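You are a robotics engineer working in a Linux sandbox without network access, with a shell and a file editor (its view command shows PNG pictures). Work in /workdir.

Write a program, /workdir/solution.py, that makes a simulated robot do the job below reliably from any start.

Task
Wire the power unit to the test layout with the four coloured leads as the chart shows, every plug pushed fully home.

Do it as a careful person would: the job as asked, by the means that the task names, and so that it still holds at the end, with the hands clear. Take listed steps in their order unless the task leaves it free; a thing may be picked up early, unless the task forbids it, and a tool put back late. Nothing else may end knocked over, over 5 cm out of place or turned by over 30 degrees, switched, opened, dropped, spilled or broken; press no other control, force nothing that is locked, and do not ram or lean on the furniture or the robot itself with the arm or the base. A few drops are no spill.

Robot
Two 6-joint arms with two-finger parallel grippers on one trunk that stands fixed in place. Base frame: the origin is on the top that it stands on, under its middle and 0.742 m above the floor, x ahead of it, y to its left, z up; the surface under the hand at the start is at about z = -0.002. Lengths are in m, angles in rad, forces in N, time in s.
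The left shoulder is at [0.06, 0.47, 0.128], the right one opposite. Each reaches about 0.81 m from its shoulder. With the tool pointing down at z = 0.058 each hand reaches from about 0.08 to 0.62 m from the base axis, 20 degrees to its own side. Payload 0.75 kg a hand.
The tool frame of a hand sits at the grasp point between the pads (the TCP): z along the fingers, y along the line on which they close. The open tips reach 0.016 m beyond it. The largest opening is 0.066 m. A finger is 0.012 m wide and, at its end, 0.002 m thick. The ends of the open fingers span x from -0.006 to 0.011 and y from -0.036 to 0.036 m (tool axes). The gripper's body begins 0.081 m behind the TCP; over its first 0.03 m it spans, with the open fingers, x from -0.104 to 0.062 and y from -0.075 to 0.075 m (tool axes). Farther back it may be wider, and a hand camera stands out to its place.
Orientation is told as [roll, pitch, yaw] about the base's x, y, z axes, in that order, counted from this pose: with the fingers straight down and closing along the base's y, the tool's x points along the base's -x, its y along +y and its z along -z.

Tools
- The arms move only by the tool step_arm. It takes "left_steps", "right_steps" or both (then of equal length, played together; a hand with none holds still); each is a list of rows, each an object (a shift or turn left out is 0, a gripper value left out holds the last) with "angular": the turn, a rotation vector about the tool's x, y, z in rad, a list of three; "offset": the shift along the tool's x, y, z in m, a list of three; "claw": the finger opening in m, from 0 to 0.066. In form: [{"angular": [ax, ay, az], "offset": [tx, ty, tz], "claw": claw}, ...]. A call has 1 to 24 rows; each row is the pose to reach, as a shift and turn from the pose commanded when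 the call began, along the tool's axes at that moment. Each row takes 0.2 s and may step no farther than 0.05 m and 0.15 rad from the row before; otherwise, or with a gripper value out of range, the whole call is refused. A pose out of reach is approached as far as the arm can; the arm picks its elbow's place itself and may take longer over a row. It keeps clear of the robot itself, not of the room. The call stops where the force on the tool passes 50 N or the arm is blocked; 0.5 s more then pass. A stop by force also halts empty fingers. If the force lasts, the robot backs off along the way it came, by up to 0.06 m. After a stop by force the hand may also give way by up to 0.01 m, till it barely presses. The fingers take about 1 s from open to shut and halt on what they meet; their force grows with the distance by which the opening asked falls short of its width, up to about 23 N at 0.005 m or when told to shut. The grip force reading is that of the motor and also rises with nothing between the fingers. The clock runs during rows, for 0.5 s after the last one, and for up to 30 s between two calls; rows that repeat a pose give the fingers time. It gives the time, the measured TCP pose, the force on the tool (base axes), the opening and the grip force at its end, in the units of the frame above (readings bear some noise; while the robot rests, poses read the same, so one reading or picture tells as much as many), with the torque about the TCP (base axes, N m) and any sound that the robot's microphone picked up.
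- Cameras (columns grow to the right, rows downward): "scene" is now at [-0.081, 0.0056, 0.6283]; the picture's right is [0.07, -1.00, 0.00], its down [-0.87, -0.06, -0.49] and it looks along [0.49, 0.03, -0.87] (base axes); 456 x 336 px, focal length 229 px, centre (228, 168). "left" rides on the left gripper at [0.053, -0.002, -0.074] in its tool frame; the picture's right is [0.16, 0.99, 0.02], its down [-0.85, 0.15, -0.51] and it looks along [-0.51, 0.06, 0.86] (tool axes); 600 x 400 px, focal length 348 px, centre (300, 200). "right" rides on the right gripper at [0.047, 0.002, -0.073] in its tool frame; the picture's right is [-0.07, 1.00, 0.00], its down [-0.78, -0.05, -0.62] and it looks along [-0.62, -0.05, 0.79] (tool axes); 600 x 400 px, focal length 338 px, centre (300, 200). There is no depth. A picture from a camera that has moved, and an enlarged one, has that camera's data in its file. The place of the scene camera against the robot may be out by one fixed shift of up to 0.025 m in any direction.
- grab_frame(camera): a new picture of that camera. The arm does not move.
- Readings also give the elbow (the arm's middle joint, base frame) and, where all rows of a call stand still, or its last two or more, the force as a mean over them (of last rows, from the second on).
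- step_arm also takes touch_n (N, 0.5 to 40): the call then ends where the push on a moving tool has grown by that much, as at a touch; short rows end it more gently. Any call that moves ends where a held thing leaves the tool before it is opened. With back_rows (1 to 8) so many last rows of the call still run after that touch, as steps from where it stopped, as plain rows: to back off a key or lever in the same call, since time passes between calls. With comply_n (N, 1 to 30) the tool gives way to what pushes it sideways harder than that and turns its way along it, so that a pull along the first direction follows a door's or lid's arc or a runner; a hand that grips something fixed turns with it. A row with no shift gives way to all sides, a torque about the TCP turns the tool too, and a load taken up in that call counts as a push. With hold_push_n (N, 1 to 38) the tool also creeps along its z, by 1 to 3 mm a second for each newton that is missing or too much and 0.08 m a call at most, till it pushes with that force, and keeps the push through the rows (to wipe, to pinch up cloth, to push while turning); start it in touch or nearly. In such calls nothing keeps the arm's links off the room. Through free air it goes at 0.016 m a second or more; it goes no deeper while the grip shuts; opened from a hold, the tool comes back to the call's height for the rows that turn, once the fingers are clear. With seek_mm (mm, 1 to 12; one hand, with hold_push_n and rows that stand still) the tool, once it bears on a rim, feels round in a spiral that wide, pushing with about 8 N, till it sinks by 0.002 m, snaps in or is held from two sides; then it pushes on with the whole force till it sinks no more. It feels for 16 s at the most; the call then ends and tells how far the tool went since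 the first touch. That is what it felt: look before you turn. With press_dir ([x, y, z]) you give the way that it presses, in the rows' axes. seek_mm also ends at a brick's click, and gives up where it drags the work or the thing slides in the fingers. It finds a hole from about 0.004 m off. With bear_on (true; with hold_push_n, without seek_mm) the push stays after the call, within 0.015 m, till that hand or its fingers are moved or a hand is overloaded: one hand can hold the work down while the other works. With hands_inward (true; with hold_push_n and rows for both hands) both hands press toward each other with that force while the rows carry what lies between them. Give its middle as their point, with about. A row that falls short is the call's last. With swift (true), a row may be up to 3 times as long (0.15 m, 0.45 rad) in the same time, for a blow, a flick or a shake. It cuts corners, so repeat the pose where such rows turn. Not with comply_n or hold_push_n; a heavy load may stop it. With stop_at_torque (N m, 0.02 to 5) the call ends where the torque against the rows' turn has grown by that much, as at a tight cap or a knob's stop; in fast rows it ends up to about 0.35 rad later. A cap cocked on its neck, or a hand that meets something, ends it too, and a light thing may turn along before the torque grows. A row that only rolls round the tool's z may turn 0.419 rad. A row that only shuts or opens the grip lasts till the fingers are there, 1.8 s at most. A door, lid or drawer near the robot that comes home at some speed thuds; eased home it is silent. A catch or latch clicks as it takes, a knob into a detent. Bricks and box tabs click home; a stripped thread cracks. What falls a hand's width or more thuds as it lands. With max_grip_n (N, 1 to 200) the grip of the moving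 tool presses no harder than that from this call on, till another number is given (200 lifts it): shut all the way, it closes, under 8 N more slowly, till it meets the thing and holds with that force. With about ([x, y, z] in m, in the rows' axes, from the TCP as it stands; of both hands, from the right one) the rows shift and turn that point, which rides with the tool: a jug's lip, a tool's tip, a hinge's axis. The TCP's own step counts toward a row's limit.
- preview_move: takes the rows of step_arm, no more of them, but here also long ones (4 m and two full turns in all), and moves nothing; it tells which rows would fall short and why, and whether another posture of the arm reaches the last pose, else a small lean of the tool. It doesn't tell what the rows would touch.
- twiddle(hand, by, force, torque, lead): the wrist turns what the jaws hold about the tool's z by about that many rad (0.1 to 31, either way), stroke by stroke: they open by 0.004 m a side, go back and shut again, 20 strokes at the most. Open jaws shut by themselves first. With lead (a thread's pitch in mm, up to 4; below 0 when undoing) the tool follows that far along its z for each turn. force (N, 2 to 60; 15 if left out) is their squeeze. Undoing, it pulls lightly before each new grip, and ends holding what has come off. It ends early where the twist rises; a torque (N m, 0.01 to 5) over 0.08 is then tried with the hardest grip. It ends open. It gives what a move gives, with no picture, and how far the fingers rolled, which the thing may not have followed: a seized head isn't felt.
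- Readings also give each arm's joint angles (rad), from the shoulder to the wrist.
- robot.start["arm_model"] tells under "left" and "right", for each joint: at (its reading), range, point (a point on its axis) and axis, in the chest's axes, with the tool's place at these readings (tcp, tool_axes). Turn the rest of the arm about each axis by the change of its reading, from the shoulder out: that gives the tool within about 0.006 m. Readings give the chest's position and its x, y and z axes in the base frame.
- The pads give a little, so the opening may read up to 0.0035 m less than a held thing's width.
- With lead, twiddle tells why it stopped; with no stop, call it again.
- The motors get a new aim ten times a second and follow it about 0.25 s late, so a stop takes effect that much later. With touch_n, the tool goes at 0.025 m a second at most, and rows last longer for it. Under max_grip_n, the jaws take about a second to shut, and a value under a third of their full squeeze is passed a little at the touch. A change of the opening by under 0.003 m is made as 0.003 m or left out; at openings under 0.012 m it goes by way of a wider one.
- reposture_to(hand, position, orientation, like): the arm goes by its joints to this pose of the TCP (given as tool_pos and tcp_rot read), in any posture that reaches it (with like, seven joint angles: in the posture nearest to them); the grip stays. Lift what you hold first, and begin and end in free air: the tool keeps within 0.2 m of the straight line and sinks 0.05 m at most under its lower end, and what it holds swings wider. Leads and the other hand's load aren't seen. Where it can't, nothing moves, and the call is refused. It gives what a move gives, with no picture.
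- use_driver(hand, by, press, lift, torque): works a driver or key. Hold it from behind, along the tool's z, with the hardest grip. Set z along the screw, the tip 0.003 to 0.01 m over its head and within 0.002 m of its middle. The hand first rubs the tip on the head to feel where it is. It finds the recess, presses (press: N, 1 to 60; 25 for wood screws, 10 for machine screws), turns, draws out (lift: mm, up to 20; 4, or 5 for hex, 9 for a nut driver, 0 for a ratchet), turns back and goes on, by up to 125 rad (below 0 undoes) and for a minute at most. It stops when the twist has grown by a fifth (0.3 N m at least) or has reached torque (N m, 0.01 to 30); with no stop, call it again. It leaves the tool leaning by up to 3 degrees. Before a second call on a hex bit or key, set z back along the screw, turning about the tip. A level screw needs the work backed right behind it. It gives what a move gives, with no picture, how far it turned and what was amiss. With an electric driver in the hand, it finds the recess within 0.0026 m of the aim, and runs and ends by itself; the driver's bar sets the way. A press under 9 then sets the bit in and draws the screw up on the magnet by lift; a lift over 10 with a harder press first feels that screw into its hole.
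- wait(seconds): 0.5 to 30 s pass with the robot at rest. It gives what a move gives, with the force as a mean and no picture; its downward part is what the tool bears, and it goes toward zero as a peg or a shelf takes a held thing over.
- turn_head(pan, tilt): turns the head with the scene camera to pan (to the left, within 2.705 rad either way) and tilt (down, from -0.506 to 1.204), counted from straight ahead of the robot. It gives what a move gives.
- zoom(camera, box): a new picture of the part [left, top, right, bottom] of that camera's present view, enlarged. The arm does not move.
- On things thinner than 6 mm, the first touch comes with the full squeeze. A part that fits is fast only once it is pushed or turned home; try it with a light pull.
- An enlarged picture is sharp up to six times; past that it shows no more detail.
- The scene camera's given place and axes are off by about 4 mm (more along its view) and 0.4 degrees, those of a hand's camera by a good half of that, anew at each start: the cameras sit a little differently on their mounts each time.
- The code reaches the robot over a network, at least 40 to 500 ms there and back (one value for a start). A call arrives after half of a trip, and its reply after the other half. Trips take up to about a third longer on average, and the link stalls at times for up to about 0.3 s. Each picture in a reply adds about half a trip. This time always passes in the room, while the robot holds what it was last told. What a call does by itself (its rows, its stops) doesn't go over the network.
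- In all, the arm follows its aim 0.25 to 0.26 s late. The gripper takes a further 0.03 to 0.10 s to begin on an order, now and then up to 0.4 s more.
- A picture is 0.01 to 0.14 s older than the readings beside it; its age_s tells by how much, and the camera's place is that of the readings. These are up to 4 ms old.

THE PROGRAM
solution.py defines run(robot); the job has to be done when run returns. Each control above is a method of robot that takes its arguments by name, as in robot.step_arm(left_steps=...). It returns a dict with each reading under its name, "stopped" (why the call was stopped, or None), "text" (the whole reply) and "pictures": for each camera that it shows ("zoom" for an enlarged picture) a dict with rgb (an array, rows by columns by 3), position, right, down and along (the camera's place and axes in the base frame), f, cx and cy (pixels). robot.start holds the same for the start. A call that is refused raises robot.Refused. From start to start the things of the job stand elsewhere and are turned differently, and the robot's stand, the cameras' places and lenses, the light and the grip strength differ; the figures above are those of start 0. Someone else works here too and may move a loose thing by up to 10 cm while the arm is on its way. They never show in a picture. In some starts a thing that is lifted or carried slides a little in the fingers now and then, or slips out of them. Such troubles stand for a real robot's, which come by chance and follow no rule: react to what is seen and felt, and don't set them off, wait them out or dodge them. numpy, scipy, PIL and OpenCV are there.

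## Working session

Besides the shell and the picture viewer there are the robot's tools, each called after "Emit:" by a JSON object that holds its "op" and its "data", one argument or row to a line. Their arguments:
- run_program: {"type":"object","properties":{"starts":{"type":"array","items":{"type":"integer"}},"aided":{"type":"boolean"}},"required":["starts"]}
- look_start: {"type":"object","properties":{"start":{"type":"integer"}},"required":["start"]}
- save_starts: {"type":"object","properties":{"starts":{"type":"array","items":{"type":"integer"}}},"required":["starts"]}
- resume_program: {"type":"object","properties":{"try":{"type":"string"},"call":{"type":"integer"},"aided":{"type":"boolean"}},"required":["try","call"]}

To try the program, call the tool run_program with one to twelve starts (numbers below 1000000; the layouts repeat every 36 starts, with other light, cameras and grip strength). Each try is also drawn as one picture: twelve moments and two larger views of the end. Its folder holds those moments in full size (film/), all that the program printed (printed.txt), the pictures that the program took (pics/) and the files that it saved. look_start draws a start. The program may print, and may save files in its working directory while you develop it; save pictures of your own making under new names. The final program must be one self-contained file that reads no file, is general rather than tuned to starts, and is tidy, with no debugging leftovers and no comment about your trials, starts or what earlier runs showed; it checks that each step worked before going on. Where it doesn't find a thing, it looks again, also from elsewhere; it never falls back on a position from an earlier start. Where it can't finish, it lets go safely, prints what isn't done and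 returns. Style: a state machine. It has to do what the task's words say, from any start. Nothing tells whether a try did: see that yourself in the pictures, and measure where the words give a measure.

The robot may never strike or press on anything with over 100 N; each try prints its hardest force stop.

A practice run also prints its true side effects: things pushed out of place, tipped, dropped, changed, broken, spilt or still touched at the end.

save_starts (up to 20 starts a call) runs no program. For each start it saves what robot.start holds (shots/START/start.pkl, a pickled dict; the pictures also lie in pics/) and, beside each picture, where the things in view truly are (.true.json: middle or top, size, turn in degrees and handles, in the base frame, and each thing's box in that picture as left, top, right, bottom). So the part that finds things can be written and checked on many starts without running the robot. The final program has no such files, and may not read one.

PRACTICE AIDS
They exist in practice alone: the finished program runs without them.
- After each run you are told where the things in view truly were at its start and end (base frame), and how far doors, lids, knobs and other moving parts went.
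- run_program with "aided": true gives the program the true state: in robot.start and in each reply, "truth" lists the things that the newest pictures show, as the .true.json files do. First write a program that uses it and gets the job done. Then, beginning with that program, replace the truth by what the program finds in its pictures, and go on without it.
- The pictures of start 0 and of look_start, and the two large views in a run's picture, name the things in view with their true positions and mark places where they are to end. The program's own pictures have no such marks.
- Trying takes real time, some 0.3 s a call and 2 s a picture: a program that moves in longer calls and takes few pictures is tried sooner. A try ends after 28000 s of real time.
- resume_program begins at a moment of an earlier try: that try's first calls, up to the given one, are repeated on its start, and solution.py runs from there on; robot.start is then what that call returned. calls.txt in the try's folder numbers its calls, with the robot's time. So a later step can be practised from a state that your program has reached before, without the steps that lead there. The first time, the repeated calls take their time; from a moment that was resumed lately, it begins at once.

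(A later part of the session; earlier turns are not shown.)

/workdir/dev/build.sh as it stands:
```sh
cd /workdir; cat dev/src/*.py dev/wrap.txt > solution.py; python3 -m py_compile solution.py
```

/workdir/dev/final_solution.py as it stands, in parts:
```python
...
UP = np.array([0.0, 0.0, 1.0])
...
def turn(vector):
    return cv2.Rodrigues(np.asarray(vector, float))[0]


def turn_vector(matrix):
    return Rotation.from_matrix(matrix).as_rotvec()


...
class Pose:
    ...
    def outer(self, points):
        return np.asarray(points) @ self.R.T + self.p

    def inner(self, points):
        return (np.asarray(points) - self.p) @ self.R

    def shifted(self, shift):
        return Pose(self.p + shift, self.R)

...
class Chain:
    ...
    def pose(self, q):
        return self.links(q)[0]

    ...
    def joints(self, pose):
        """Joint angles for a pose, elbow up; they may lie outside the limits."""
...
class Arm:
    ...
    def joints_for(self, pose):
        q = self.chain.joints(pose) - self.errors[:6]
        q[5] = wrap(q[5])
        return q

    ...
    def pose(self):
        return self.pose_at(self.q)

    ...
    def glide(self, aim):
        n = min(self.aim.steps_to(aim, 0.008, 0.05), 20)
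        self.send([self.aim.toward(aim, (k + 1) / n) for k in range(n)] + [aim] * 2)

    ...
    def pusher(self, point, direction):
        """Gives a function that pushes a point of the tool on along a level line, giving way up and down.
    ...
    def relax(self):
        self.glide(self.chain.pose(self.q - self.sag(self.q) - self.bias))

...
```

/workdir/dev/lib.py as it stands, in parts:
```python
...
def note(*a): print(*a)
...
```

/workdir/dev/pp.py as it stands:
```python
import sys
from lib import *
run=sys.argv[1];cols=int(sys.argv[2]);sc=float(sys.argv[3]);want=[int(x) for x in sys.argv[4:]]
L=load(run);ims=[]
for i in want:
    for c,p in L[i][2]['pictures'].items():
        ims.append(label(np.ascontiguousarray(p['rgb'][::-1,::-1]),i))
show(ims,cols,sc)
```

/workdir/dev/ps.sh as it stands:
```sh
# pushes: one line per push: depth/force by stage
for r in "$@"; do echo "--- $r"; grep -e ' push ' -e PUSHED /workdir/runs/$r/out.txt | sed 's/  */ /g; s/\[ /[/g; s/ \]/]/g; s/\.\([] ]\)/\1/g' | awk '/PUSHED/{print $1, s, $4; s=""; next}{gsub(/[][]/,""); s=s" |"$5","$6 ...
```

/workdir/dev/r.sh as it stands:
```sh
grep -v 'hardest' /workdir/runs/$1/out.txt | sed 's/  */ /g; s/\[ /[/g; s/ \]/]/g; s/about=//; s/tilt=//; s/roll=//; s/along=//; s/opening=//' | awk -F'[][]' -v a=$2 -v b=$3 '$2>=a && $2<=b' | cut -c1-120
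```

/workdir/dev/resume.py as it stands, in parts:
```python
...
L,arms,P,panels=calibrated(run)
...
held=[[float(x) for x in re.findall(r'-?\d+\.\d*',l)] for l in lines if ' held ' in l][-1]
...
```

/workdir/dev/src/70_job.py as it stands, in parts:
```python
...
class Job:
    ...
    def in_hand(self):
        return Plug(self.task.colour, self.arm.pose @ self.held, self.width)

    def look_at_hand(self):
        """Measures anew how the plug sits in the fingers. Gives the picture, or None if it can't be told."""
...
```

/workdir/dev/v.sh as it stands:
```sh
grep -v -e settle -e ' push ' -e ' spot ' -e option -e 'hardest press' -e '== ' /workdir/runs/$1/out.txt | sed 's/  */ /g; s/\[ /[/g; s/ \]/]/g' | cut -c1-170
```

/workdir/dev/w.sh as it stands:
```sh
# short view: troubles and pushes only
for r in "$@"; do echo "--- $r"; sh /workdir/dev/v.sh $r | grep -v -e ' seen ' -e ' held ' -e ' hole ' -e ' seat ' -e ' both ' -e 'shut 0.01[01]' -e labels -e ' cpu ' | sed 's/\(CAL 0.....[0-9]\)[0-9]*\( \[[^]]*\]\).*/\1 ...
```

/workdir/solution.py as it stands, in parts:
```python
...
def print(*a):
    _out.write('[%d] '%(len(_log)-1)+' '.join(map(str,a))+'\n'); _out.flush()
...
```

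```bash
cd /workdir; sh dev/w.sh $(cd runs; ls -d 038*) | grep -v -e ' shut ' -e '^ok' -e CAL -e ' press ' | cut -c1-110; cat runs/038*/out.txt | grep ' seat ' | sed 's/.*gap //' | awk '{printf "%.1f\n", $1}' | sort -n | uniq -c | tr -s ' ' | tr '\n' ';'; grep -c take_again runs/038*/out.txt
```

```text
--- 038_start194
[88] serve red left [0.38, 0.27]
[418] lay at [0.275 0.275 -0.002] 1.1
[513] lay at [0.275 0.365 -0.0018] 1.1
[707] All four leads are wired as the chart shows.
--- 038_start199
[361] lay at [0.215 0.23 -0.003] 1.0232752808658336
[502] drag [0.2701 0.1889 0.0069] [0.2911 0.39 0.0352]
[720] All four leads are wired as the chart shows.
--- 038_start200
[561] All four leads are wired as the chart shows.
--- 038_start201
[88] serve red left [0.38, 0.27]
[321] PUSHED 0 False [-3.3 -0.1 1.2] -0.7
[322] pull (4, 0.001) [5.2 0.2 1.5] [4. 0. 1.] 
[323] pull (6, 0.001) [5.2 0.3 1.5] [7. 2. 1.] 
[324] pull (8, 0.001) [5.1 0.3 1.4] [9. 1. -1.] 
[325] pull (10, 0.001) [5.1 0.4 1.4] [11. 1. 1.] 
[326] pull (12, 0.001) [5.1 0.4 1.4] [13. 0. -0.] 
[327] pull (12, 0.004) [5.1 0.4 1.4] [14. 3. 1.] 
[328] pull (12, 0.007) [5.1 0.3 1.4] [16. 6. -0.] 
[329] pull (12, 0.01) [5. 0.3 1.4] [18. 8. -1.] 
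[330] pull (15, 0.01) [-62.5 26.6 -3.5] [0. 3. 0.] 
[361] PUSHED 1 False [-2.7 -0.3 0.8] -0.7
[362] pull (4, 0.001) [5.7 0.1 1.1] [4. -0. 0.] 
[363] pull (6, 0.001) [5.8 0.2 1.1] [8. -0. 1.] 
[364] pull (8, 0.001) [5.7 0.3 1.1] [9. 2. 1.] 
[365] pull (10, 0.001) [5.7 0.3 1.1] [12. 0. 2.] 
[366] pull (12, 0.001) [5.7 0.3 1.] [13. 1. 3.] 
[367] pull (12, 0.004) [5.7 0.4 1.] [14. 1. 1.] 
[368] pull (12, 0.007) [5.6 0.3 1.] [16. 4. 1.] 
[369] pull (12, 0.01) [5.5 0.4 1.1] [18. 7. -0.] 
[370] pull (15, 0.01) [-63.7 27.8 -4.2] [2. 2. -0.] 
[400] PUSHED 2 False [-2.4 -0.2 1.] -0.7
[401] pull (4, 0.001) [6.1 0. 1.3] [6. 1. -2.] 
[402] pull (6, 0.001) [6.1 0.1 1.2] [7. 2. 0.] 
[403] pull (8, 0.001) [6. 0.1 1.2] [7. -0. -3.] 
[404] pull (10, 0.001) [6. 0.2 1.2] [11. 1. 0.] 
[405] pull (12, 0.001) [6. 0.3 1.2] [13. 1. 0.] 
[406] pull (12, 0.004) [6. 0.3 1.2] [13. 2. -1.] 
[407] pull (12, 0.007) [5.9 0.2 1.1] [15. 5. -0.] 
[408] pull (12, 0.01) [5.9 0.2 1.1] [18. 8. -1.] 
[409] pull (15, 0.01) [5.8 0.2 1.2] [20. 6. -2.] 
[410] pull (18, 0.01) [-65.8 26. -5.7] [1. 3. -0.] 
[430] PUSHED 3 False [-7.4 0.5 -2.7] -0.7
[434] lay at [0.23 -0.07 -0.0023] 0.0
[787] All four leads are wired as the chart shows.
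--- 038_start202
[88] serve red left [0.38, 0.27]
[291] lay at [0.305 -0.04 -0.003] 0.0
[489] lay at [0.23 0.245 -0.0026] 0.5284435509343179
[624] All four leads are wired as the chart shows.
--- 038_start203
[340] lay at [0.335 0.23 0.0026] 1.1
[540] lay at [0.14 0.2 0.0028] 1.1
[620] All four leads are wired as the chart shows.
--- 038_start204
[89] serve red left [0.38, 0.27]
[97] serve blue right [0.38, 0.5]
[246] lay at [0.14 -0.145 0.0066] -1.1
[284] lay at [0.245 -0.025 0.0066] 0.0
[363] drag [0.2663 0.1374 0.0161] [0.2425 -0.409 0.0437]
[394] drag [0.2643 -0.1662 0.0165] [0.2469 -0.2323 0.0437]
[406] drag_clear: the fingers did not close on the green cord
[422] drag [0.2681 -0.1634 0.0165] [0.2231 -0.2095 0.0424]
[433] drag_clear: the fingers did not close on the green cord
[450] drag [0.2775 -0.158 0.0165] [0.2249 -0.2025 0.0437]
[463] drag_clear: the fingers did not close on the green cord
[479] drag [0.2788 -0.1576 0.0165] [0.2215 -0.1985 0.0436]
[488] drag_clear: the fingers did not close on the green cord
[521] lay at [0.26 -0.175 0.0067] 0.8672494100239616
[546] drag [0.2205 -0.1918 0.0166] [0.1716 -0.1212 0.0393]
[648] lay at [0.32 0.29 0.0067] 1.1
[866] drag [0.3245 0.0355 0.017] [0.147 0.0688 0.0444]
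[876] drag_clear: the fingers did not close on the blue cord
[914] drag [0.313 0.0324 0.0152] [0.3077 0.1674 0.0428]
[922] drag_clear: the fingers did not close on the blue cord
[957] drag [0.318 0.0425 0.0161] [0.2975 0.1547 0.0436]
[965] drag_clear: the fingers did not close on the blue cord
[1001] drag [0.3093 0.039 0.0169] [0.1476 0.1197 0.0443]
[1013] !! stopped in row 3 (left hand): the force on the tool changed by as much as was asked; the commanded p
[1013] drag_clear: the left arm stopped in row 3 (left hand): the force on the tool changed by as much as was 
[1051] drag [0.3041 0.0433 0.0161] [0.3065 0.1554 0.0437]
[1059] drag_clear: the fingers did not close on the blue cord
[1093] drag [0.309 0.0476 0.0174] [0.1479 0.0803 0.0448]
[1106] drag_clear: the fingers did not close on the blue cord
[1143] drag [0.3073 0.0442 0.0173] [0.149 0.0614 0.0447]
[1153] drag_clear: the fingers did not close on the blue cord
[1190] drag [0.3116 0.0364 0.017] [0.1471 0.0664 0.0444]
[1201] drag_clear: the fingers did not close on the blue cord
[1239] drag [0.305 0.0352 0.017] [0.1466 0.0669 0.0444]
[1249] drag_clear: the fingers did not close on the blue cord
[1284] drag [0.3135 0.0354 0.017] [0.1618 0.0673 0.0444]
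[1293] drag_clear: the fingers did not close on the blue cord
[1329] drag [0.3067 0.0376 0.0164] [0.1601 0.0499 0.0439]
[1338] drag_clear: the fingers did not close on the blue cord
[1374] drag [0.3075 0.0383 0.0161] [0.3046 0.1574 0.0437]
[1384] drag_clear: the fingers did not close on the blue cord
[1421] drag [0.3078 0.0377 0.0169] [0.1458 0.0998 0.0443]
[1431] drag_clear: the fingers did not close on the blue cord
[1466] drag [0.3125 0.0339 0.017] [0.1443 0.0655 0.0444]
[1476] drag_clear: the fingers did not close on the blue cord
[1480] Not done: the blue lead is not plugged into the power unit.
--- 038_start205
[397] lay at [0.14 0.2 0.0008] 1.1
[473] drag [0.3735 0.2874 0.0083] [0.2491 0.1902 0.0357]
[482] drag_clear: the fingers did not close on the red cord
[498] drag [0.3748 0.2874 0.0083] [0.249 0.1909 0.0357]
[637] All four leads are wired as the chart shows.
 1 -0.8; 4 -0.6; 20 -0.5; 18 -0.4; 19 -0.3; 14 -0.2; 24 -0.1; 14 -0.0; 6 0.0; 10 0.1; 4 0.2; 2 0.3; 3 0.4; 1 1.1; 1 1.8; 2 2.0; 1 2.1;runs/038_start194/out.txt:3
runs/038_start199/out.txt:2
runs/038_start200/out.txt:0
runs/038_start201/out.txt:1
runs/038_start202/out.txt:0
runs/038_start203/out.txt:0
runs/038_start204/out.txt:0
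runs/038_start205/out.txt:0
```

View /workdir/runs/038_start204/film.png

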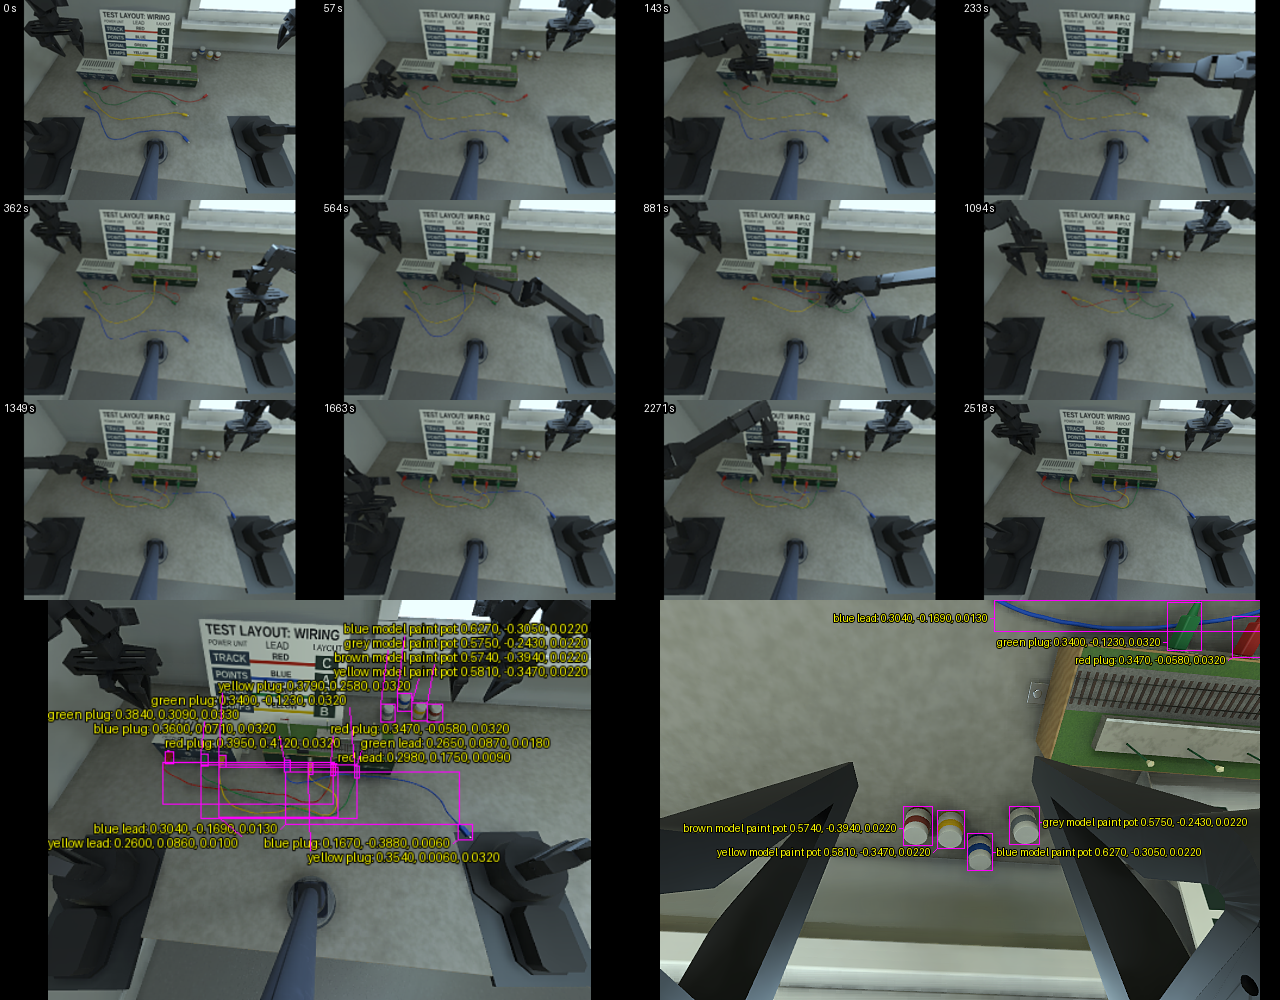

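```bash
cd /workdir/dev; sh r.sh 038_start204 222 366 | grep -v -e settle -e ' push ' -e ' press ' -e begin_round| cut -c1-112; echo ...; sh r.sh 038_start204 820 916 | grep -v -e settle -e begin_round
```

```text
[223] spot blue [0.053 -0.139 0.005] blue [53.3 -139.8 6.6] ypr [-140.3 0.6 0.5] w 12.46 m 1.00
[224] spot green [0.246 -0.098 0.005] green [245.5 -98.8 6.6] ypr [-130.5 0.3 2.] w 12.46 m 1.00
[232] == choose right ('yellow', 'test layout')
[232] option blue Grasp(3.141592653589793, 0.0, 0, -0.002, 0.027, crowded=False)
[232] option green None
[232] == approach right ('blue', 'test layout')
[236] seen blue [53.7 -140.6 6.1] ypr [-140.4 0.2 1.1] w 12.45 m 0.94
[238] seen blue [53.5 -140.6 6.1] ypr [-140.3 -0.9 0.6] w 12.45 m 0.94
[238] both blue [53.3 -140.8 6.7] ypr [-140.4 -0.2 1.1] w 12.39 m 0.94 bench 0.0005
[238] == pick_up right ('blue', 'test layout')
[244] shut 0.0112 [0.21 0.11 0.7]
[246] held blue [-0.1 -0.6 -0.4] ypr [180. -3. 0.] w 12.50 m 0.82 0.0112
[246] == lay_down right ('blue', 'test layout')
[246] lay at [0.14 -0.145 0.0066] -1.1
[249] == let_go right ('blue', 'test layout')
[252] == scan_bench right ('blue', 'test layout')
[256] spot blue [0.136 -0.145 0.005] blue [137.7 -145.9 6.4] ypr [-63.3 0. 2.4] w 12.40 m 1.00
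[257] spot green [0.245 -0.098 0.005] green [245.3 -98.9 6.6] ypr [-131.2 -1. -1.6] w 12.50 m 1.00
[265] == choose right ('blue', 'test layout')
[265] option blue Grasp(0, 0.38, 0, -0.002, 0.027, crowded=False)
[265] option green None
[265] == approach right ('blue', 'test layout')
[268] seen blue [138.2 -146.3 6.5] ypr [-63.4 0.1 -0.5] w 12.46 m 1.00
[270] seen blue [137.9 -146.4 6.4] ypr [-63.4 -0.1 -0.7] w 12.46 m 1.00
[270] both blue [138.1 -146.4 6.3] ypr [-63.4 0. -1.6] w 12.47 m 1.00 bench 0.0004
[270] == pick_up right ('blue', 'test layout')
[276] shut 0.0112 [0.88 -0.48 2.96]
[278] held blue [2. -0.8 -1.9] ypr [-0.2 21.1 -0.7] w 12.49 m 0.85 0.0112
[278] == carry right ('blue', 'test layout')
[280] == line_up right ('blue', 'test layout')
[283] held blue [1.5 -0.8 -1.6] ypr [-0.1 18.3 -0.7] w 12.49 m 0.81 0.0112
[283] == withdraw right ('blue', 'test layout')
[284] == lay_down right ('blue', 'test layout')
[284] lay at [0.245 -0.025 0.0066] 0.0
[287] == let_go right ('blue', 'test layout')
[290] == scan_bench right ('blue', 'test layout')
[294] spot blue [0.07 0.197 0.005] None
[295] spot blue [0.243 -0.025 0.005] blue [243.8 -26. 6.5] ypr [-2.9 -0.4 -0.4] w 12.46 m 1.00
[296] spot green [0.246 -0.098 0.005] green [245.6 -99. 6.6] ypr [-130.7 -0.3 2.6] w 12.49 m 0.99
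[304] == choose right ('blue', 'test layout')
[304] option blue Grasp(0, 0.38, 0, -0.002, 0.027, crowded=False)
[304] option green None
[304] == approach right ('blue', 'test layout')
[307] seen blue [244.2 -26.5 6.6] ypr [-3.3 0. -1.] w 12.47 m 1.00
[309] seen blue [244.6 -26.4 6.5] ypr [-3.3 -0.8 -1.7] w 12.46 m 1.00
[309] both blue [244.2 -26.4 6.8] ypr [-3. -1.4 -1.2] w 12.40 m 0.99 bench 0.0003
[309] == pick_up right ('blue', 'test layout')
[314] shut 0.0112 [-0.2 0.41 2.03]
[316] held blue [2.8 -0.8 -2.3] ypr [0.1 21.8 -0.5] w 12.47 m 0.82 0.0112
[316] == carry right ('blue', 'test layout')
[318] == line_up right ('blue', 'test layout')
[321] held blue [2.4 -0.7 -1.5] ypr [-0.2 21.9 -0.4] w 12.47 m 0.84 0.0112
[321] hole 0.96 [-0. 0.2 0.]
[321] == enter right ('blue', 'test layout')
[327] == push_home right ('blue', 'test layout')
[339] held blue [2.2 -0.7 -1.1] ypr [-0.1 22.1 -0.1] w 12.47 m 0.78 0.0112
[339] PUSHED 0 True [0.7 -0.4 0.1] -0.4
[339] == press_flush right ('blue', 'test layout')
[344] == release right ('blue', 'test layout')
[347] == check_socket right ('blue', 'test layout')
[352] seat blue [-0.1 0.1 0.] gap -0.37 1.0
[352] == scan_bench right ('blue', 'test layout')
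[355] spot green [0.246 -0.098 0.005] green [245.7 -98.9 6.6] ypr [-130.8 0.1 0.8] w 12.45 m 1.00
[363] == choose right ('blue', 'test layout')
[363] option green None
[363] == drag_clear right ('green', 'test layout')
[363] drag [0.2663 0.1374 0.0161] [0.2425 -0.409 0.0437]
...
[821] held green [-1.7 0.4 -0.5] ypr [0.6 20.2 0.3] w 12.52 m 0.71 0.0112
[821] PUSHED 0 True [0.6 0.2 0.1] -0.3
[821] == press_flush left ('green', 'power unit')
[822] press 10 [9.3 -0.3 0.] [-12. 1. 2.]
[823] press 16 [9.3 -0.3 0.2] [-14. -1. -7.]
[824] press 21 [9.1 -0.6 0.3] [-19. -0. 1.]
[825] press 25 [9.1 -0.6 0.3] [-24. -2. 2.]
[826] == release left ('green', 'power unit')
[829] == check_socket left ('green', 'power unit')
[832] seat green [-0.1 -0.2 -0.] gap -0.47 1.0
[832] == scan_bench left ('green', 'power unit')
[842] == choose left ('green', 'power unit')
[842] == scan_bench left ('green', 'power unit')
[846] spot blue [0.17 -0.394 0.005] blue [164.7 -393.4 6.9] ypr [-170.9 -0.6 -2.6] w 12.60 m 0.99
[855] spot blue [0.334 0.035 0.005] None
[855] == choose right ('green', 'power unit')
[855] == scan_bench right ('green', 'power unit')
[866] == choose left ('green', 'power unit')
[866] option blue None
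[866] == drag_clear left ('blue', 'power unit')
[866] drag [0.3245 0.0355 0.017] [0.147 0.0688 0.0444]
[876] shut 0.0 [0.42 -0.74 0.76]
[876] drag_clear: the fingers did not close on the blue cord
[876] == let_go left ('blue', 'power unit')
[879] == scan_bench left ('blue', 'power unit')
[891] == choose left ('blue', 'power unit')
[891] == scan_bench left ('blue', 'power unit')
[895] spot blue [0.17 -0.391 0.005] blue [165.3 -391.3 7.2] ypr [-161.4 0.9 -1.7] w 12.64 m 0.96
[903] == choose right ('blue', 'power unit')
[903] == scan_bench right ('blue', 'power unit')
[914] == choose left ('blue', 'power unit')
[914] option blue None
[914] == drag_clear left ('blue', 'power unit')
[914] drag [0.313 0.0324 0.0152] [0.3077 0.1674 0.0428]
```

```bash
cd /workdir/dev; sh r.sh 038_start201 294 321 | grep -v settle; sh ps.sh 038_start201 | sed -n '6,9p' | cut -c1-520; for r in 194 199 201; do grep -h -e ' seat ' -e take_again ../runs/038_start$r/out.txt | grep -B1 -A1 take_again | tr -s ' '; done
```

```text
[294] held yellow [2.9 -0.2 -1.5] ypr [-0.1 8.9 0.5] w 12.13 m 0.91 0.0109
[294] hole 0.96 [0. -0.1 0.1]
[297] held yellow [3.1 -0.2 -1.8] ypr [0.1 8.7 0.7] w 12.13 m 0.90 0.0109
[297] hole 0.95 [-0. 0. 0.2]
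[297] == enter right ('yellow', 'test layout')
[302] == push_home right ('yellow', 'test layout')
[303] push (4, 0.001) [2.7 -0.2 1.] [-4. 0. 1.] 
[304] push (6, 0.001) [3.3 -0.4 0.9] [-7. -1. 3.] 
[305] push (8, 0.001) [3.6 -0.5 1.] [-9. -1. 1.] 
[306] push (10, 0.001) [3.7 -0.5 1.] [-11. -2. -0.] 
[307] push (12, 0.001) [3.8 -0.6 1.] [-12. 0. 2.] 
[308] push (12, 0.004) [3.7 -0.5 0.7] [-15. -3. 1.] 
[309] push (12, 0.007) [4.1 -0.4 0.7] [-17. -5. 1.] 
[310] push (12, 0.01) [4.6 -0.3 0.8] [-19. -8. 4.] 
[311] push (15, 0.01) [4.9 -0.3 0.8] [-22. -7. 2.] 
[312] push (18, 0.01) [4.9 -0.4 0.8] [-23. -10. 2.] 
[313] push (21, 0.01) [5. -0.3 0.8] [-23. -9. 2.] 
[314] push (24, 0.01) [5.1 -0.3 0.8] [-25. -8. 0.] 
[315] push (27, 0.01) [5.1 -0.5 0.8] [-28. -12. 2.] 
[316] push (30, 0.01) [5.3 -0.5 0.8] [-29. -13. 1.] 
[317] push (33, 0.01) [5.4 -0.5 0.9] [-31. -14. -0.] 
[318] push (36, 0.01) [5.5 -0.3 0.9] [-31. -14. -2.] 
[319] push (39, 0.01) [5.7 -0.4 0.9] [-31. -15. -1.] 
[321] held yellow [2.8 -0.3 -1.6] ypr [-0.3 7.6 0.9] w 12.13 m 0.75 0.0109
[321] PUSHED 0 False [-3.3 -0.1 1.2] -0.7
[321] == back_out right ('yellow', 'test layout')
[361]  |2.1,-0.4,1.2 F3,1,-3 |2.9,-0.4,1.3 F5,1,-2 |3.4,-0.4,1.4 F7,2,-3 |3.9,-0.4,1.3 F9,2,0 |3.9,-0.4,1.3 F11,2,-1 |4.1,-0.5,1.3 F14,-1,-0 |4,-0.5,1.2 F15,-3,-5 |4.2,-0.5,1.2 F18,-5,-1 |4.3,-0.6,1.4 F19,-4,-1 |4.4,-0.7,1.4 F20,-4,-2 |4.5,-0.7,1.3 F21,-6,-1 |4.6,-0.7,1.4 F22,-4,-2 |4.9,-0.7,1.2 F24,-8,-1 |5.1,-0.7,1.2 F25,-7,-2 |5.5,-0.7,1.2 F27,-9,-1 |5.8,-0.8,1.1 F29,-11,-1 |6,-0.7,1.1 F29,-12,-1 False
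[400]  |2.3,-0.5,0.9 F5,-1,1 |3.1,-0.5,1.1 F8,-3,0 |3.5,-0.5,1.1 F10,-2,1 |3.5,-0.6,1.1 F11,-2,-0 |4,-0.5,1.1 F13,-0,3 |4.1,-0.5,1.1 F16,-3,1 |4.2,-0.5,1.1 F18,-6,2 |4.5,-0.6,0.9 F20,-10,4 |4.7,-0.7,1 F23,-10,2 |4.8,-0.6,1 F23,-10,2 |4.8,-0.6,1 F23,-8,2 |4.8,-0.6,1 F25,-10,1 |4.9,-0.6,1 F26,-8,-1 |5,-0.6,1 F27,-9,-1 |5.5,-0.6,0.8 F28,-10,-2 |5.7,-0.5,0.8 F31,-14,-1 |5.9,-0.5,0.9 F31,-15,-1 False
[430]  |1.3,-1,-2.5 F5,0,1 |1.3,-1,-2.5 F6,-1,1 |1.3,-1.1,-2.5 F9,-0,1 |1.3,-1.1,-2.4 F10,-1,0 |1.3,-1.2,-2.4 F11,0,2 |1.4,-1.2,-2.4 F15,-4,4 False
[495]  |1.9,-0.1,0.8 F4,-1,1 |3.2,-0.1,0.8 F6,-1,1 |3.4,-0.2,0.8 F8,-0,2 |4.2,-0.3,0.8 F11,-2,1 |4.6,-0.3,0.9 F13,-1,1 |5.2,-0.3,0.7 F16,-5,3 |5.3,-0.3,0.7 F17,-6,4 |5.3,-0.3,0.6 F20,-9,3 |5.8,-0.2,0.8 F21,-7,3 |5.8,-0.2,0.9 F22,-7,1 |5.8,-0.3,0.8 F23,-11,1 |5.8,-0.2,0.8 F24,-9,1 |6.2,-0.2,0.9 F25,-8,-0 |7,-0.3,0.9 F27,-11,0 |7,-0.4,0.8 F28,-12,0 |8.8,-0.2,1.1 F28,-12,-1* True
[155] seat red [-0.4 0.2 0. ] gap 0.33 1.0
[155] == take_again right ('red', 'test layout')
[175] seat red [-0.2 0.1 0. ] gap 0.1 1.0
--
[288] seat yellow [-0.5 -0.1 0.1] gap 0.37 1.0
[288] == take_again right ('yellow', 'test layout')
[307] seat yellow [-0.6 0. 0.1] gap 0.41 0.99
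[307] == take_again right ('yellow', 'test layout')
[326] seat yellow [-0.6 -0.1 0.1] gap 0.26 1.0
[639] seat green [-2.1 0. -0. ] gap 1.14 0.74
[639] == take_again left ('green', 'power unit')
[659] seat green [-2.4 0.2 0. ] gap 2.09 0.77
--
[665] seat green [-2.7 0.3 -0. ] gap 1.76 0.74
[665] == take_again left ('green', 'power unit')
[685] seat green [-2.4 0.4 -0. ] gap 2.02 0.77
[748] seat yellow [-1. 0.2 0. ] gap 0.36 0.97
[748] == take_again right ('yellow', 'test layout')
[767] seat yellow [0.1 0.1 0.1] gap -0.5 0.98
```

```bash
cd /workdir/dev; sh r.sh 038_start199 598 722 | grep -v -e settle -e ' push ' -e '== ' | cut -c1-100; sh r.sh 038_start201 462 506 | grep -v -e settle -e ' push ' -e '== '; sh r.sh 038_start201 270 293 | grep -v -e settle -e '== '; python3 pp.py 038_start199 4 0.6 $(grep ' seat green' ../runs/038_start199/out.txt | awk -F'[][]' '$2>600{print $2}' | head -4); cp ../tmp/m.png ../tmp/a.png; python3 pp.py 038_start201 2 0.6 321 495; cp ../tmp/m.png ../tmp/b.png; python3 pp.py 038_start204 2 0.6 224 355; python3 -c "
import cv2,numpy as np
a,b,c=[cv2.imread('/workdir/tmp/%s.png'%n) for n in 'abm'];cv2.imwrite('/workdir/tmp/m.png',np.vstack([a,np.hstack([b,c])]))"
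```

```text
[598] seen green [198.2 272.1 -2.8] ypr [105.8 0.1 1.9] w 12.90 m 1.00
[600] seen green [197.7 272.7 -2.9] ypr [106.1 -1.2 4.7] w 12.89 m 0.95
[600] both green [198.4 271.6 -1.9] ypr [105.7 -0.9 2.1] w 12.79 m 0.85 bench -0.0091
[606] shut 0.0118 [0.56 -1.44 -0.27]
[608] held green [2.9 0.3 -1.7] ypr [0.6 21.5 1.] w 12.94 m 0.84 0.0118
[614] held green [2.4 -0.1 -1.4] ypr [0.1 19.5 -0.1] w 12.94 m 0.83 0.0118
[614] hole 0.94 [-0. -0.1 -0.8]
[628] held green [2.5 0. -1.9] ypr [0.2 18.1 -0.3] w 12.94 m 0.78 0.0118
[628] PUSHED 0 True [1. 0. 0.3] 0.4
[629] press 10 [10.2 0.4 0.5] [-10. 0. -4.]
[630] press 16 [10.2 0.7 0.5] [-17. 0. -2.]
[631] press 21 [10.2 0.8 0.5] [-22. 0. -1.]
[632] press 25 [10.3 0.9 0.5] [-25. 1. -2.]
[639] seat green [-2.1 0. -0.] gap 1.14 0.74
[647] shut 0.0118 [-0.63 0.12 0.07]
[648] held green [6.8 -0. -1.2] ypr [0.4 21.3 0.7] w 12.94 m 0.81 0.0118
[649] press 10 [10.3 0.1 -0.1] [-11. 1. 2.]
[650] press 16 [10.3 0.3 -0.2] [-15. 0. 3.]
[651] press 21 [10.4 0.3 -0.1] [-24. -0. 1.]
[652] press 25 [10.5 0.6 -0.3] [-27. 1. 3.]
[659] seat green [-2.4 0.2 0.] gap 2.09 0.77
[661] seat green [-0. 0.2 -0.] gap -0.36 0.86
[663] seat yellow [0.2 0. 0.] gap 0.04 0.81
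[665] seat green [-2.7 0.3 -0.] gap 1.76 0.74
[673] shut 0.0118 [-0.42 -0.45 2.8]
[674] held green [4.8 -0. -1.8] ypr [0.6 21.5 0.4] w 12.94 m 0.81 0.0118
[675] press 10 [10.4 0.3 -0.5] [-10. -1. 0.]
[676] press 16 [10.5 0.5 -0.5] [-19. -2. 3.]
[677] press 21 [10.6 0.7 -0.5] [-21. -2. -1.]
[678] press 25 [10.4 0.5 -0.6] [-26. -1. -2.]
[685] seat green [-2.4 0.4 -0.] gap 2.02 0.77
[687] seat green [-0. -0. -0.] gap -0.26 0.86
[689] seat blue [0.2 -0.2 -0.] gap -0.33 0.86
[691] seat red [-0.1 -0.3 -0.] gap 0.14 1.0
[694] seat green [-0.3 -0. 0.] gap -0.11 1.0
[696] seat red [-0.4 0.2 0.] gap -0.04 1.0
[698] seat yellow [-0.4 -0.1 0.1] gap -0.09 1.0
[700] seat blue [-0.4 0.3 -0.] gap -0.13 1.0
[702] seat green [-0.3 0.1 0.] gap -0.14 1.0
[704] seat red [-0.4 0.2 0.] gap 0.01 1.0
[706] seat yellow [-0.3 0.1 0.1] gap -0.14 0.97
[708] seat blue [-0.2 0.4 0.] gap -0.08 1.0
[711] seat yellow [0. 0.1 0.] gap -0.04 0.84
[713] seat green [-2.8 0.4 -0.] gap 1.98 0.77
[715] seat green [0.1 0.2 -0.] gap -0.49 0.86
[717] seat blue [0.2 -0.1 -0.] gap -0.44 0.86
[719] seat red [-0. -0.1 0.] gap 0.24 1.0
[720] All four leads are wired as the chart shows.
[720] cpu 40.260721032
[463] shut 0.0109 [-0.96 0.15 3.07]
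[465] held yellow [1.3 0. 0.1] ypr [-0.1 20.7 -0.2] w 12.14 m 0.80 0.0109
[470] held yellow [2.1 -0.2 -1.5] ypr [-0. 17.2 0.2] w 12.14 m 0.89 0.0109
[470] hole 0.95 [-0. -0.2 0.]
[473] held yellow [2.1 -0.3 -1.6] ypr [-0.2 17.1 0.4] w 12.14 m 0.84 0.0109
[473] hole 0.95 [0. -0.1 0.]
[495] held yellow [1.3 -0.2 -0.3] ypr [-1.7 20.5 -1.7] w 12.14 m 0.84 0.0109
[495] PUSHED 0 True [-1. 0.1 1.1] -0.7
[496] press 10 [7.6 -0.5 0.8] [-10. 0. -1.]
[497] press 16 [7.8 -0.5 0.6] [-16. 1. 1.]
[498] press 21 [7.8 -0.5 0.7] [-16. 1. -2.]
[499] press 25 [7.9 -0.6 0.7] [-18. -1. -3.]
[506] seat yellow [-0.6 0.6 0.] gap 0.01 0.94
[275] spot yellow [0.073 -0.144 -0.003] yellow [74.3 -146.1 -2.] ypr [-44.9 -0.8 -0.4] w 12.25 m 0.95
[277] option yellow Grasp(0, 0.27, 0.11, -0.002, 0.027, crowded=False)
[280] seen yellow [73.5 -146. -1.7] ypr [-44.8 -0. -0.] w 12.21 m 1.00
[282] seen yellow [73.2 -145.9 -1.7] ypr [-44.8 -0. -0.4] w 12.18 m 1.00
[282] both yellow [73.8 -146.3 -2.7] ypr [-44.9 -0.1 -0.7] w 12.27 m 1.00 bench -0.0083
[287] shut 0.0109 [-0.73 -1.01 2.95]
[289] held yellow [2.7 -0.1 -0.8] ypr [-0.2 13.8 -1.] w 12.13 m 0.96 0.0109
```

View /workdir/tmp/m.png

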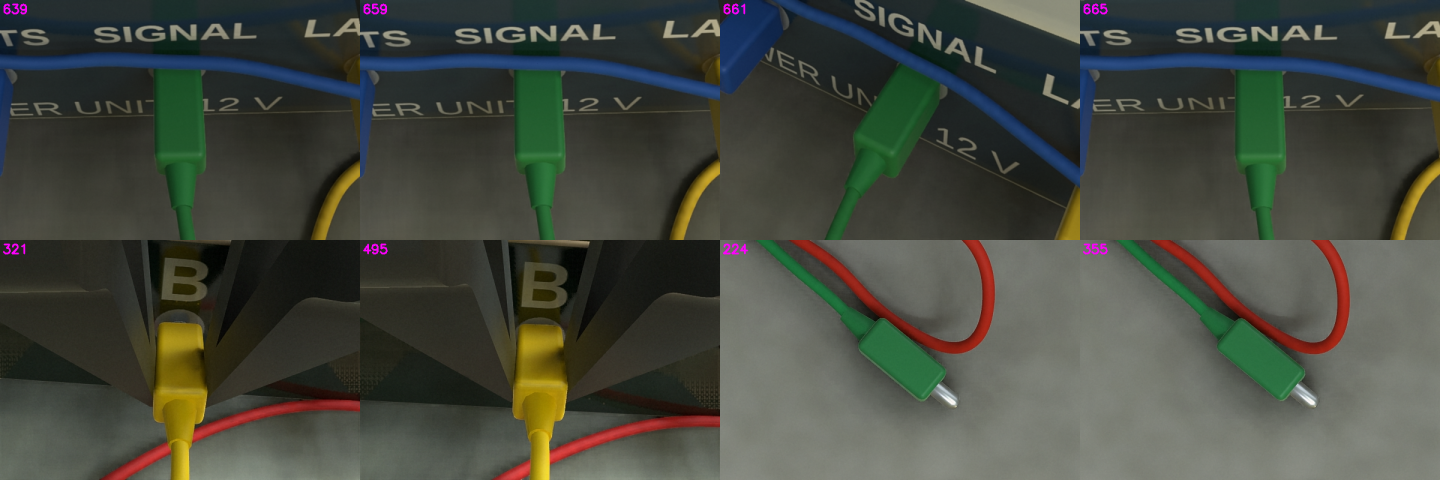

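```bash
cd /workdir/dev; python3 - <<'E'
import glob,re
num=lambda s:[float(x) for x in re.findall(r'-?\d+\.?\d*',s)]
for f in sorted(glob.glob('/workdir/runs/03[168]_*/out.txt')):
    R={}
    for l in open(f):
        if '== push_home' in l: cur=[];w=l.split();who=(w[5][1],w[4][2],w[3][0])
        if ' push (' in l: cur.append(num(l)[1:]+['snap' in l])
        if 'PUSHED' in l:
            k=next((i for i,c in enumerate(cur) if c[-1]),None)
            if k: R[who]='%d/%d'%(max(-c[5] for c in cur[:k]),abs(cur[k-1][6]))
    print(f.split('/')[3][9:],' '.join('%s:%-5s'%(''.join(k),v) for k,v in sorted(R.items())))
E
cat > x1.txt <<'E'

    a=j.arm;j.hole=h=j.task.socket;j.look_at_hand();tip=j.tip
    def rep(t): note(t,(h.inner(a.pose.outer(tip))*1000).round(1),(a.force@h.R).round(0),(a.chain.joints(a.aim)-a.q)[0].round(3),a.heard)
    push=a.pusher(tip,h.R[:,0])
    for f in (8,14,18): push(f,0.002);rep(f)
    base=a.aim
    for ax,amp in ((2,0.03),(1,0.04),(0,0.08),(2,0.06),(0,0.16)):
        for sg in (1,-1):
            q=a.q;P=a.pose;c=P.outer(tip)-0.003*h.R[:,0];R=turn(sg*amp*h.R[:,ax])
            if sg==1: dq=a.joints_for(Pose(c+R@(P.p-c),R@P.R))-q
            dq[0]=0
            a.glide(a.chain.pose(a.chain.joints(base)+sg*dq));rep((ax,sg*amp))
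        a.glide(base);rep('mid')
    a.relax();rep('end');return
E
python3 resume.py 038_start201 321 push_home yellow right "$(cat x1.txt)"
```

```text
146 pbl:13/0  pgl:19/4  prl:18/1  pyl:16/3  tbr:14/2  tgr:17/3  trr:15/3  tyr:13/1 
149 pbl:16/1  pgl:17/1  prl:17/0  pyl:16/2  tbr:17/7  tgr:15/2  trr:17/6  tyr:17/7 
150 pbl:18/1  pgl:17/1  prl:17/0  pyl:16/2  tbr:18/8  tgr:16/4  trr:17/5  tyr:16/5 
151 pbl:17/1  pgl:17/2  prl:18/1  pyl:17/2  tbr:17/5  tgr:18/5  trr:18/5  tyr:17/6 
152 pbl:17/1  pgl:14/2  prl:15/0  pyl:15/2  tbr:18/8  tgr:19/5  trr:18/6  tyr:16/5 
153 pbl:15/1  pgl:18/2  prl:19/2  pyl:17/2  tbr:18/7  tgr:15/3  trr:16/4  tyr:18/5 
154 pbl:7/1   pgl:6/2   prl:7/0   pyl:6/0   tbr:7/1   tgr:7/1   trr:9/1   tyr:6/1  
155 pbl:15/1  pgl:16/2  prl:9/1   pyl:13/0  tbr:12/1  tgr:10/0  trr:10/1  tyr:13/2 
158 pbl:18/1  pgl:17/2  prl:17/1  pyl:16/1  tbr:21/13 tgr:18/4  trr:18/6  tyr:17/7 
159 pbl:16/1  pgl:16/0  prl:16/3  pyl:15/1  tbr:16/6  tgr:16/3  trr:13/1  tyr:17/5 
161 pbl:18/1  pgl:19/3  prl:17/1  pyl:18/4  tbl:16/4  tgr:16/2  trr:18/4  tyr:19/6 
171 pbl:8/1   pgl:10/0  prl:11/0  pyl:12/1  tbr:10/1  tgr:7/2   trr:9/1   tyr:10/0 
180 pbl:14/0  pgl:25/4  prl:13/0  pyl:15/2  tbr:13/2  tgr:15/1  trr:15/1  tyr:13/1 
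181 pbl:16/2  pgl:16/1  prl:16/0  pyl:15/2  tbr:16/6  tgr:14/2  trr:19/5  tyr:15/3 
182 pbl:14/1  pgl:16/1  prl:14/1  pyl:17/2  tbr:15/3  tgr:17/4  trr:16/3  tyr:18/5 
184 pbl:16/1  pgl:17/2  prl:17/1  pyl:17/3  tbr:19/6  tgr:21/5  trr:21/6  tyr:18/5 
185 pbl:13/0  pgl:15/1  prl:13/1  pyl:12/0  tbr:15/5  tgr:14/2  trr:13/1  tyr:15/3 
186 pbl:17/2  pgl:17/2  prl:13/1  pyl:17/2  tbr:19/8  tgr:16/3  trr:16/4  tyr:16/4 
194 pbl:17/1  pgl:17/3  prl:18/0  pyl:10/1  tbr:23/10 tgr:15/2  trr:13/0  tyr:11/1 
199 pbl:17/3  pgl:16/3  prl:18/2  pyl:12/2  tbr:15/5  tgr:18/4  trr:10/1  tyr:15/3 
200 pbl:17/1  pgl:12/1  prl:9/1   pyl:12/1  tbr:11/1  tgr:17/4  trr:11/0  tyr:10/2 
201 pbl:17/1  pgl:19/3  prl:17/2  pyl:16/3  tbr:17/7  tgr:17/4  trr:16/4  tyr:28/12
202 pbl:9/1   pgl:7/0   prl:6/0   pyl:7/1   tbr:4/3   tgr:7/1   trr:7/3   tyr:7/1  
203 pbl:6/1   pgl:7/2   prl:7/0   pyl:5/1   tbr:6/0   tgr:6/1   trr:6/1   tyr:7/1  
204 pgl:16/1  prl:17/1  pyl:16/2  tbr:17/9  tgr:18/5  trr:16/5  tyr:17/7 
205 pbl:7/0   pgl:9/1   prl:7/0   pyl:6/1   tbr:7/0   tgr:7/1   trr:6/1   tyr:6/1  
```

Emit:
{"op": "resume_program", "data": {
  "try": "038_start201",
  "call": 321
}}

```text
start 201: the program ran to its end; ended at 636 s after 23 calls; force stops 0; side effects: wr yellow lead b is still touched; picture: runs/039_start201/film.png
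truly, at the start (base frame, m): red lead middle [0.313, -0.038, -0.006]; red plug middle [0.341, 0.249, -0.002], turned 77.0 degrees; red plug middle [0.298, -0.332, -0.002], turned 108.0 degrees; blue lead middle [0.128, -0.005, -0.006]; green lead middle [0.319, 0.106, -0.005]; green plug middle [0.343, 0.401, -0.002], turned 24.0 degrees; green plug middle [0.288, -0.186, -0.002], turned 164.0 degrees; yellow plug middle [0.291, 0.358, -0.002], turned 70.0 degrees; test layout chart middle [0.603, 0.068, 0.128], turned -91.0 degrees; grey model paint pot middle [0.593, -0.239, 0.015], turned 108.0 degrees
truly, at the end (base frame, m): red lead middle [0.317, 0.006, 0.003]; red plug middle [0.332, 0.247, 0.0], turned 146.0 degrees; red plug middle [0.357, -0.072, 0.024], turned -152.0 degrees; blue lead middle [0.161, 0.064, -0.002]; blue plug middle [0.361, 0.054, 0.024], turned 167.0 degrees; green lead middle [0.308, 0.101, -0.001]; green plug middle [0.343, 0.396, -0.002], turned -173.0 degrees; yellow lead middle [0.195, 0.142, -0.001]; yellow plug middle [0.289, 0.355, -0.002], turned -146.0 degrees; yellow plug middle [0.357, -0.009, 0.025], turned -176.0 degrees; test layout chart middle [0.603, 0.068, 0.128], turned -91.0 degrees; black bogie middle [0.355, 0.026, -0.318], turned -92.0 degrees; black bogie middle [0.244, 0.029, -0.318], turned -92.0 degrees; yellow model paint pot middle [0.586, -0.313, 0.015], turned 1.0 degrees; upturned model wagon middle [0.262, -0.209, -0.302], turned -92.0 degrees; tank engine leaflet middle [0.589, -0.174, -0.211], turned -92.0 degrees
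```

```bash
cd /workdir/dev; cat ../runs/039_start201/out.txt | cut -c1-160 | head -40
```

```text
[4]    held yellow [ 2.8 -0.2 -1.4] ypr [-0.5  8.   0.9] w 12.13 m 0.81 0.0109
[5] 8 [4.7 0.  1.7] [-9. -2. -5.] -0.053 
[6] 14 [ 4.7 -0.2  1.7] [-14.   1.   4.] -0.093 
[7] 18 [ 4.7 -0.3  1.7] [-19.  -3.   2.] -0.115 
[8] (2, 0.03) [ 4.9 -0.2  1.5] [-20.  -3.   4.] -0.114 
[9] (2, -0.03) [ 4.7 -0.6  1.5] [-20.  -1.  -5.] -0.114 
[10] mid [ 4.7 -0.5  1.5] [-19.  -3.   0.] -0.114 
[11] (1, 0.04) [ 4.9 -0.4  1.4] [-16.  -2.  -7.] -0.103 
[12] (1, -0.04) [ 5.1 -0.5  1.7] [-22.   1.   4.] -0.117 
[13] mid [ 5.1 -0.5  1.7] [-17.  -1.  -4.] -0.115 
[14] (0, 0.08) [ 5.3 -0.3  1.8] [-17.  -2.   4.] -0.104 
[15] (0, -0.08) [ 5.6 -0.8  1.6] [-19.   3.  -7.] -0.117 
[16] mid [ 5.9 -0.6  1.5] [-18.  -0.   4.] -0.114 
[17] (2, 0.06) [ 6.  -0.3  1.5] [-17.   1.   4.] -0.113 
[18] (2, -0.06) [ 5.9 -0.8  1.6] [-21.  -2.  -5.] -0.113 
[19] mid [ 6.1 -0.4  1.5] [-19.  -2.   5.] -0.112 
[20] (0, 0.16) [ 6.8 -0.4  1.5] [-14.  -1.   2.] -0.087 
[21] (0, -0.16) [ 6.7 -1.5  1.5] [-19.   7. -12.] -0.126 
[22] mid [ 7.1 -1.   1.3] [-17.   1.   3.] -0.114 
[23] end [ 7.1 -0.5  1.3] [ 1.  1. -5.] 0.0 
[23] cpu 1.090588244
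```

```bash
cd /workdir/dev; python3 - <<'E'
import glob,re,numpy as np
num=lambda s:[float(x) for x in re.findall(r'-?\d+\.?\d*',s)]
A=[]
for f in sorted(glob.glob('/workdir/runs/03[168]_*/out.txt')+glob.glob('/workdir/runs/026_*/out.txt')):
    R=[]
    for l in open(f):
        if ' held ' in l: held=num(l)[1:]
        if '== push_home' in l: cur=[];side=l.split()[3][0]=='l';h0=held
        if ' push (' in l: cur.append(num(l)[1:]+['snap' in l])
        if 'PUSHED' in l:
            k=next((i for i,c in enumerate(cur) if c[-1]),len(cur) if cur[-1][2]>3.5 and len(cur)>8 else 0)
            if k: R.append([side,max(-c[5] for c in cur[:k]),cur[k-1][3],cur[k-1][4],num(l)[-2],h0[4],held[4]-h0[4],h0[0],h0[2],held[2]-h0[2],held[3]-h0[3],k])
    R=np.array(R)
    if len(R) and np.median(R[:,1])>13: A+=list(R)
A=np.array(A);np.set_printoptions(precision=2,suppress=True,linewidth=160)
print('side F y z zface tilt dtilt hx hz dz dyaw k')
for s in (0,1):
    B=A[A[:,0]==s];print(len(B),B.mean(0),'\n',B.std(0),'\n',np.corrcoef(B[:,1:].T)[0]);print(B[np.argsort(-B[:,1])][:9])
E
cat > x1.txt <<'E'

    a=j.arm;j.hole=h=j.task.socket;j.look_at_hand();tip=j.tip
    def rep(t): note(t,(h.inner(a.pose.outer(tip))*1000).round(1),(a.force@h.R).round(0),(a.chain.joints(a.aim)-a.q)[0].round(3),np.degrees(turn_vector(h.R.T@j.in_hand().pose.R)).round(1),a.heard)
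    push=a.pusher(tip,h.R[:,0]);rep(0)
    for f in (8,14,18): push(f,0.002);rep(f)
    base=a.chain.joints(a.aim);dq=a.joints_for(a.pose.shifted(0.001*UP))-a.q
    for z in (-1,-2,-3,-4,-3,-2,-1,0,1,2,3,2,1,0):
        a.glide(a.chain.pose(base+z*dq));rep(z)
        if a.heard: break
    a.relax();rep('end');j.look_at_hand();return
E
python3 resume.py 038_start201 321 push_home yellow right "$(cat x1.txt)"
```

```text
side F y z zface tilt dtilt hx hz dz dyaw k
114 [ 0.   16.87  0.13  0.34  0.55 20.26 -0.89  1.82 -0.67  0.1  -0.04  6.95] 
 [0.   3.3  0.52 0.49 0.58 3.14 1.4  1.03 0.94 0.48 0.37 2.24] 
 [ 1.   -0.06  0.14  0.03 -0.51  0.07  0.14 -0.19 -0.11 -0.27  0.9 ]
[[ 0.  31.  -0.5  0.9  1.   9.9 -1.8  2.9 -1.5 -0.5 -0.2 17. ]
 [ 0.  31.  -0.4  0.9  1.2  8.7 -1.1  3.1 -1.8  0.2 -0.4 17. ]
 [ 0.  29.  -0.7  1.1  0.8  9.1 -1.2  2.9 -1.6 -0.4  0.1 17. ]
 [ 0.  28.  -0.4  0.8  1.1 17.1  3.4  2.1 -1.6  1.3 -1.5 15. ]
 [ 0.  25.   0.4  0.2  0.3 15.8  0.3  3.1 -2.1  0.1 -0.5 13. ]
 [ 0.  23.  -0.9  0.8 -0.5 19.8  0.8  1.6 -1.2  0.2 -0.4 13. ]
 [ 0.  21.   0.1 -0.2 -0.3 21.   0.3  1.8 -1.4  0.2 -0.7  9. ]
 [ 0.  21.   0.6 -0.   1.  21.1 -5.5  0.5  1.  -0.7 -0.4  7. ]
 [ 0.  21.   0.4  0.3  1.  19.4 -4.3  2.1  0.1 -0.7  0.   7. ]]
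112 [ 1.   16.19 -0.06  0.29  0.47 21.27 -1.9   1.52 -0.65 -0.06  0.02  5.8 ] 
 [0.   2.44 0.48 0.54 0.56 3.11 1.96 0.98 0.93 0.89 0.63 0.69] 
 [ 1.   -0.21 -0.41 -0.03  0.25  0.07 -0.09  0.13  0.42  0.04  0.79]
[[ 1.  28.  -1.1 -2.   0.6 31.  -2.6  1.1  1.2  5.3 -3.3  9. ]
 [ 1.  25.  -1.7 -1.8  1.5 22.6  0.3  1.2 -0.4  4.5  4.8  9. ]
 [ 1.  24.  -0.5 -1.   0.5 21.5 -5.9  1.5  0.4 -0.2 -0.2  7. ]
 [ 1.  19.  -0.2  0.7  0.4 19.8 -1.2  1.  -0.4 -0.1  0.1  6. ]
 [ 1.  19.   0.8 -0.1  0.  22.3 -2.1  1.8 -0.3 -0.8  0.   6. ]
 [ 1.  19.  -0.3  0.9  0.4 21.8 -1.   2.6 -1.4 -0.4 -0.5  6. ]
 [ 1.  19.  -0.2  0.1  0.4 23.8 -1.6  1.7  0.8 -0.6 -0.1  6. ]
 [ 1.  18.  -0.1 -0.3 -0.5 21.9 -1.1  1.9 -1.5 -0.5  0.1  6. ]
 [ 1.  18.  -0.4  0.3  0.1 20.9 -0.9  1.3 -0.8 -0.5 -0.2  6. ]]
```

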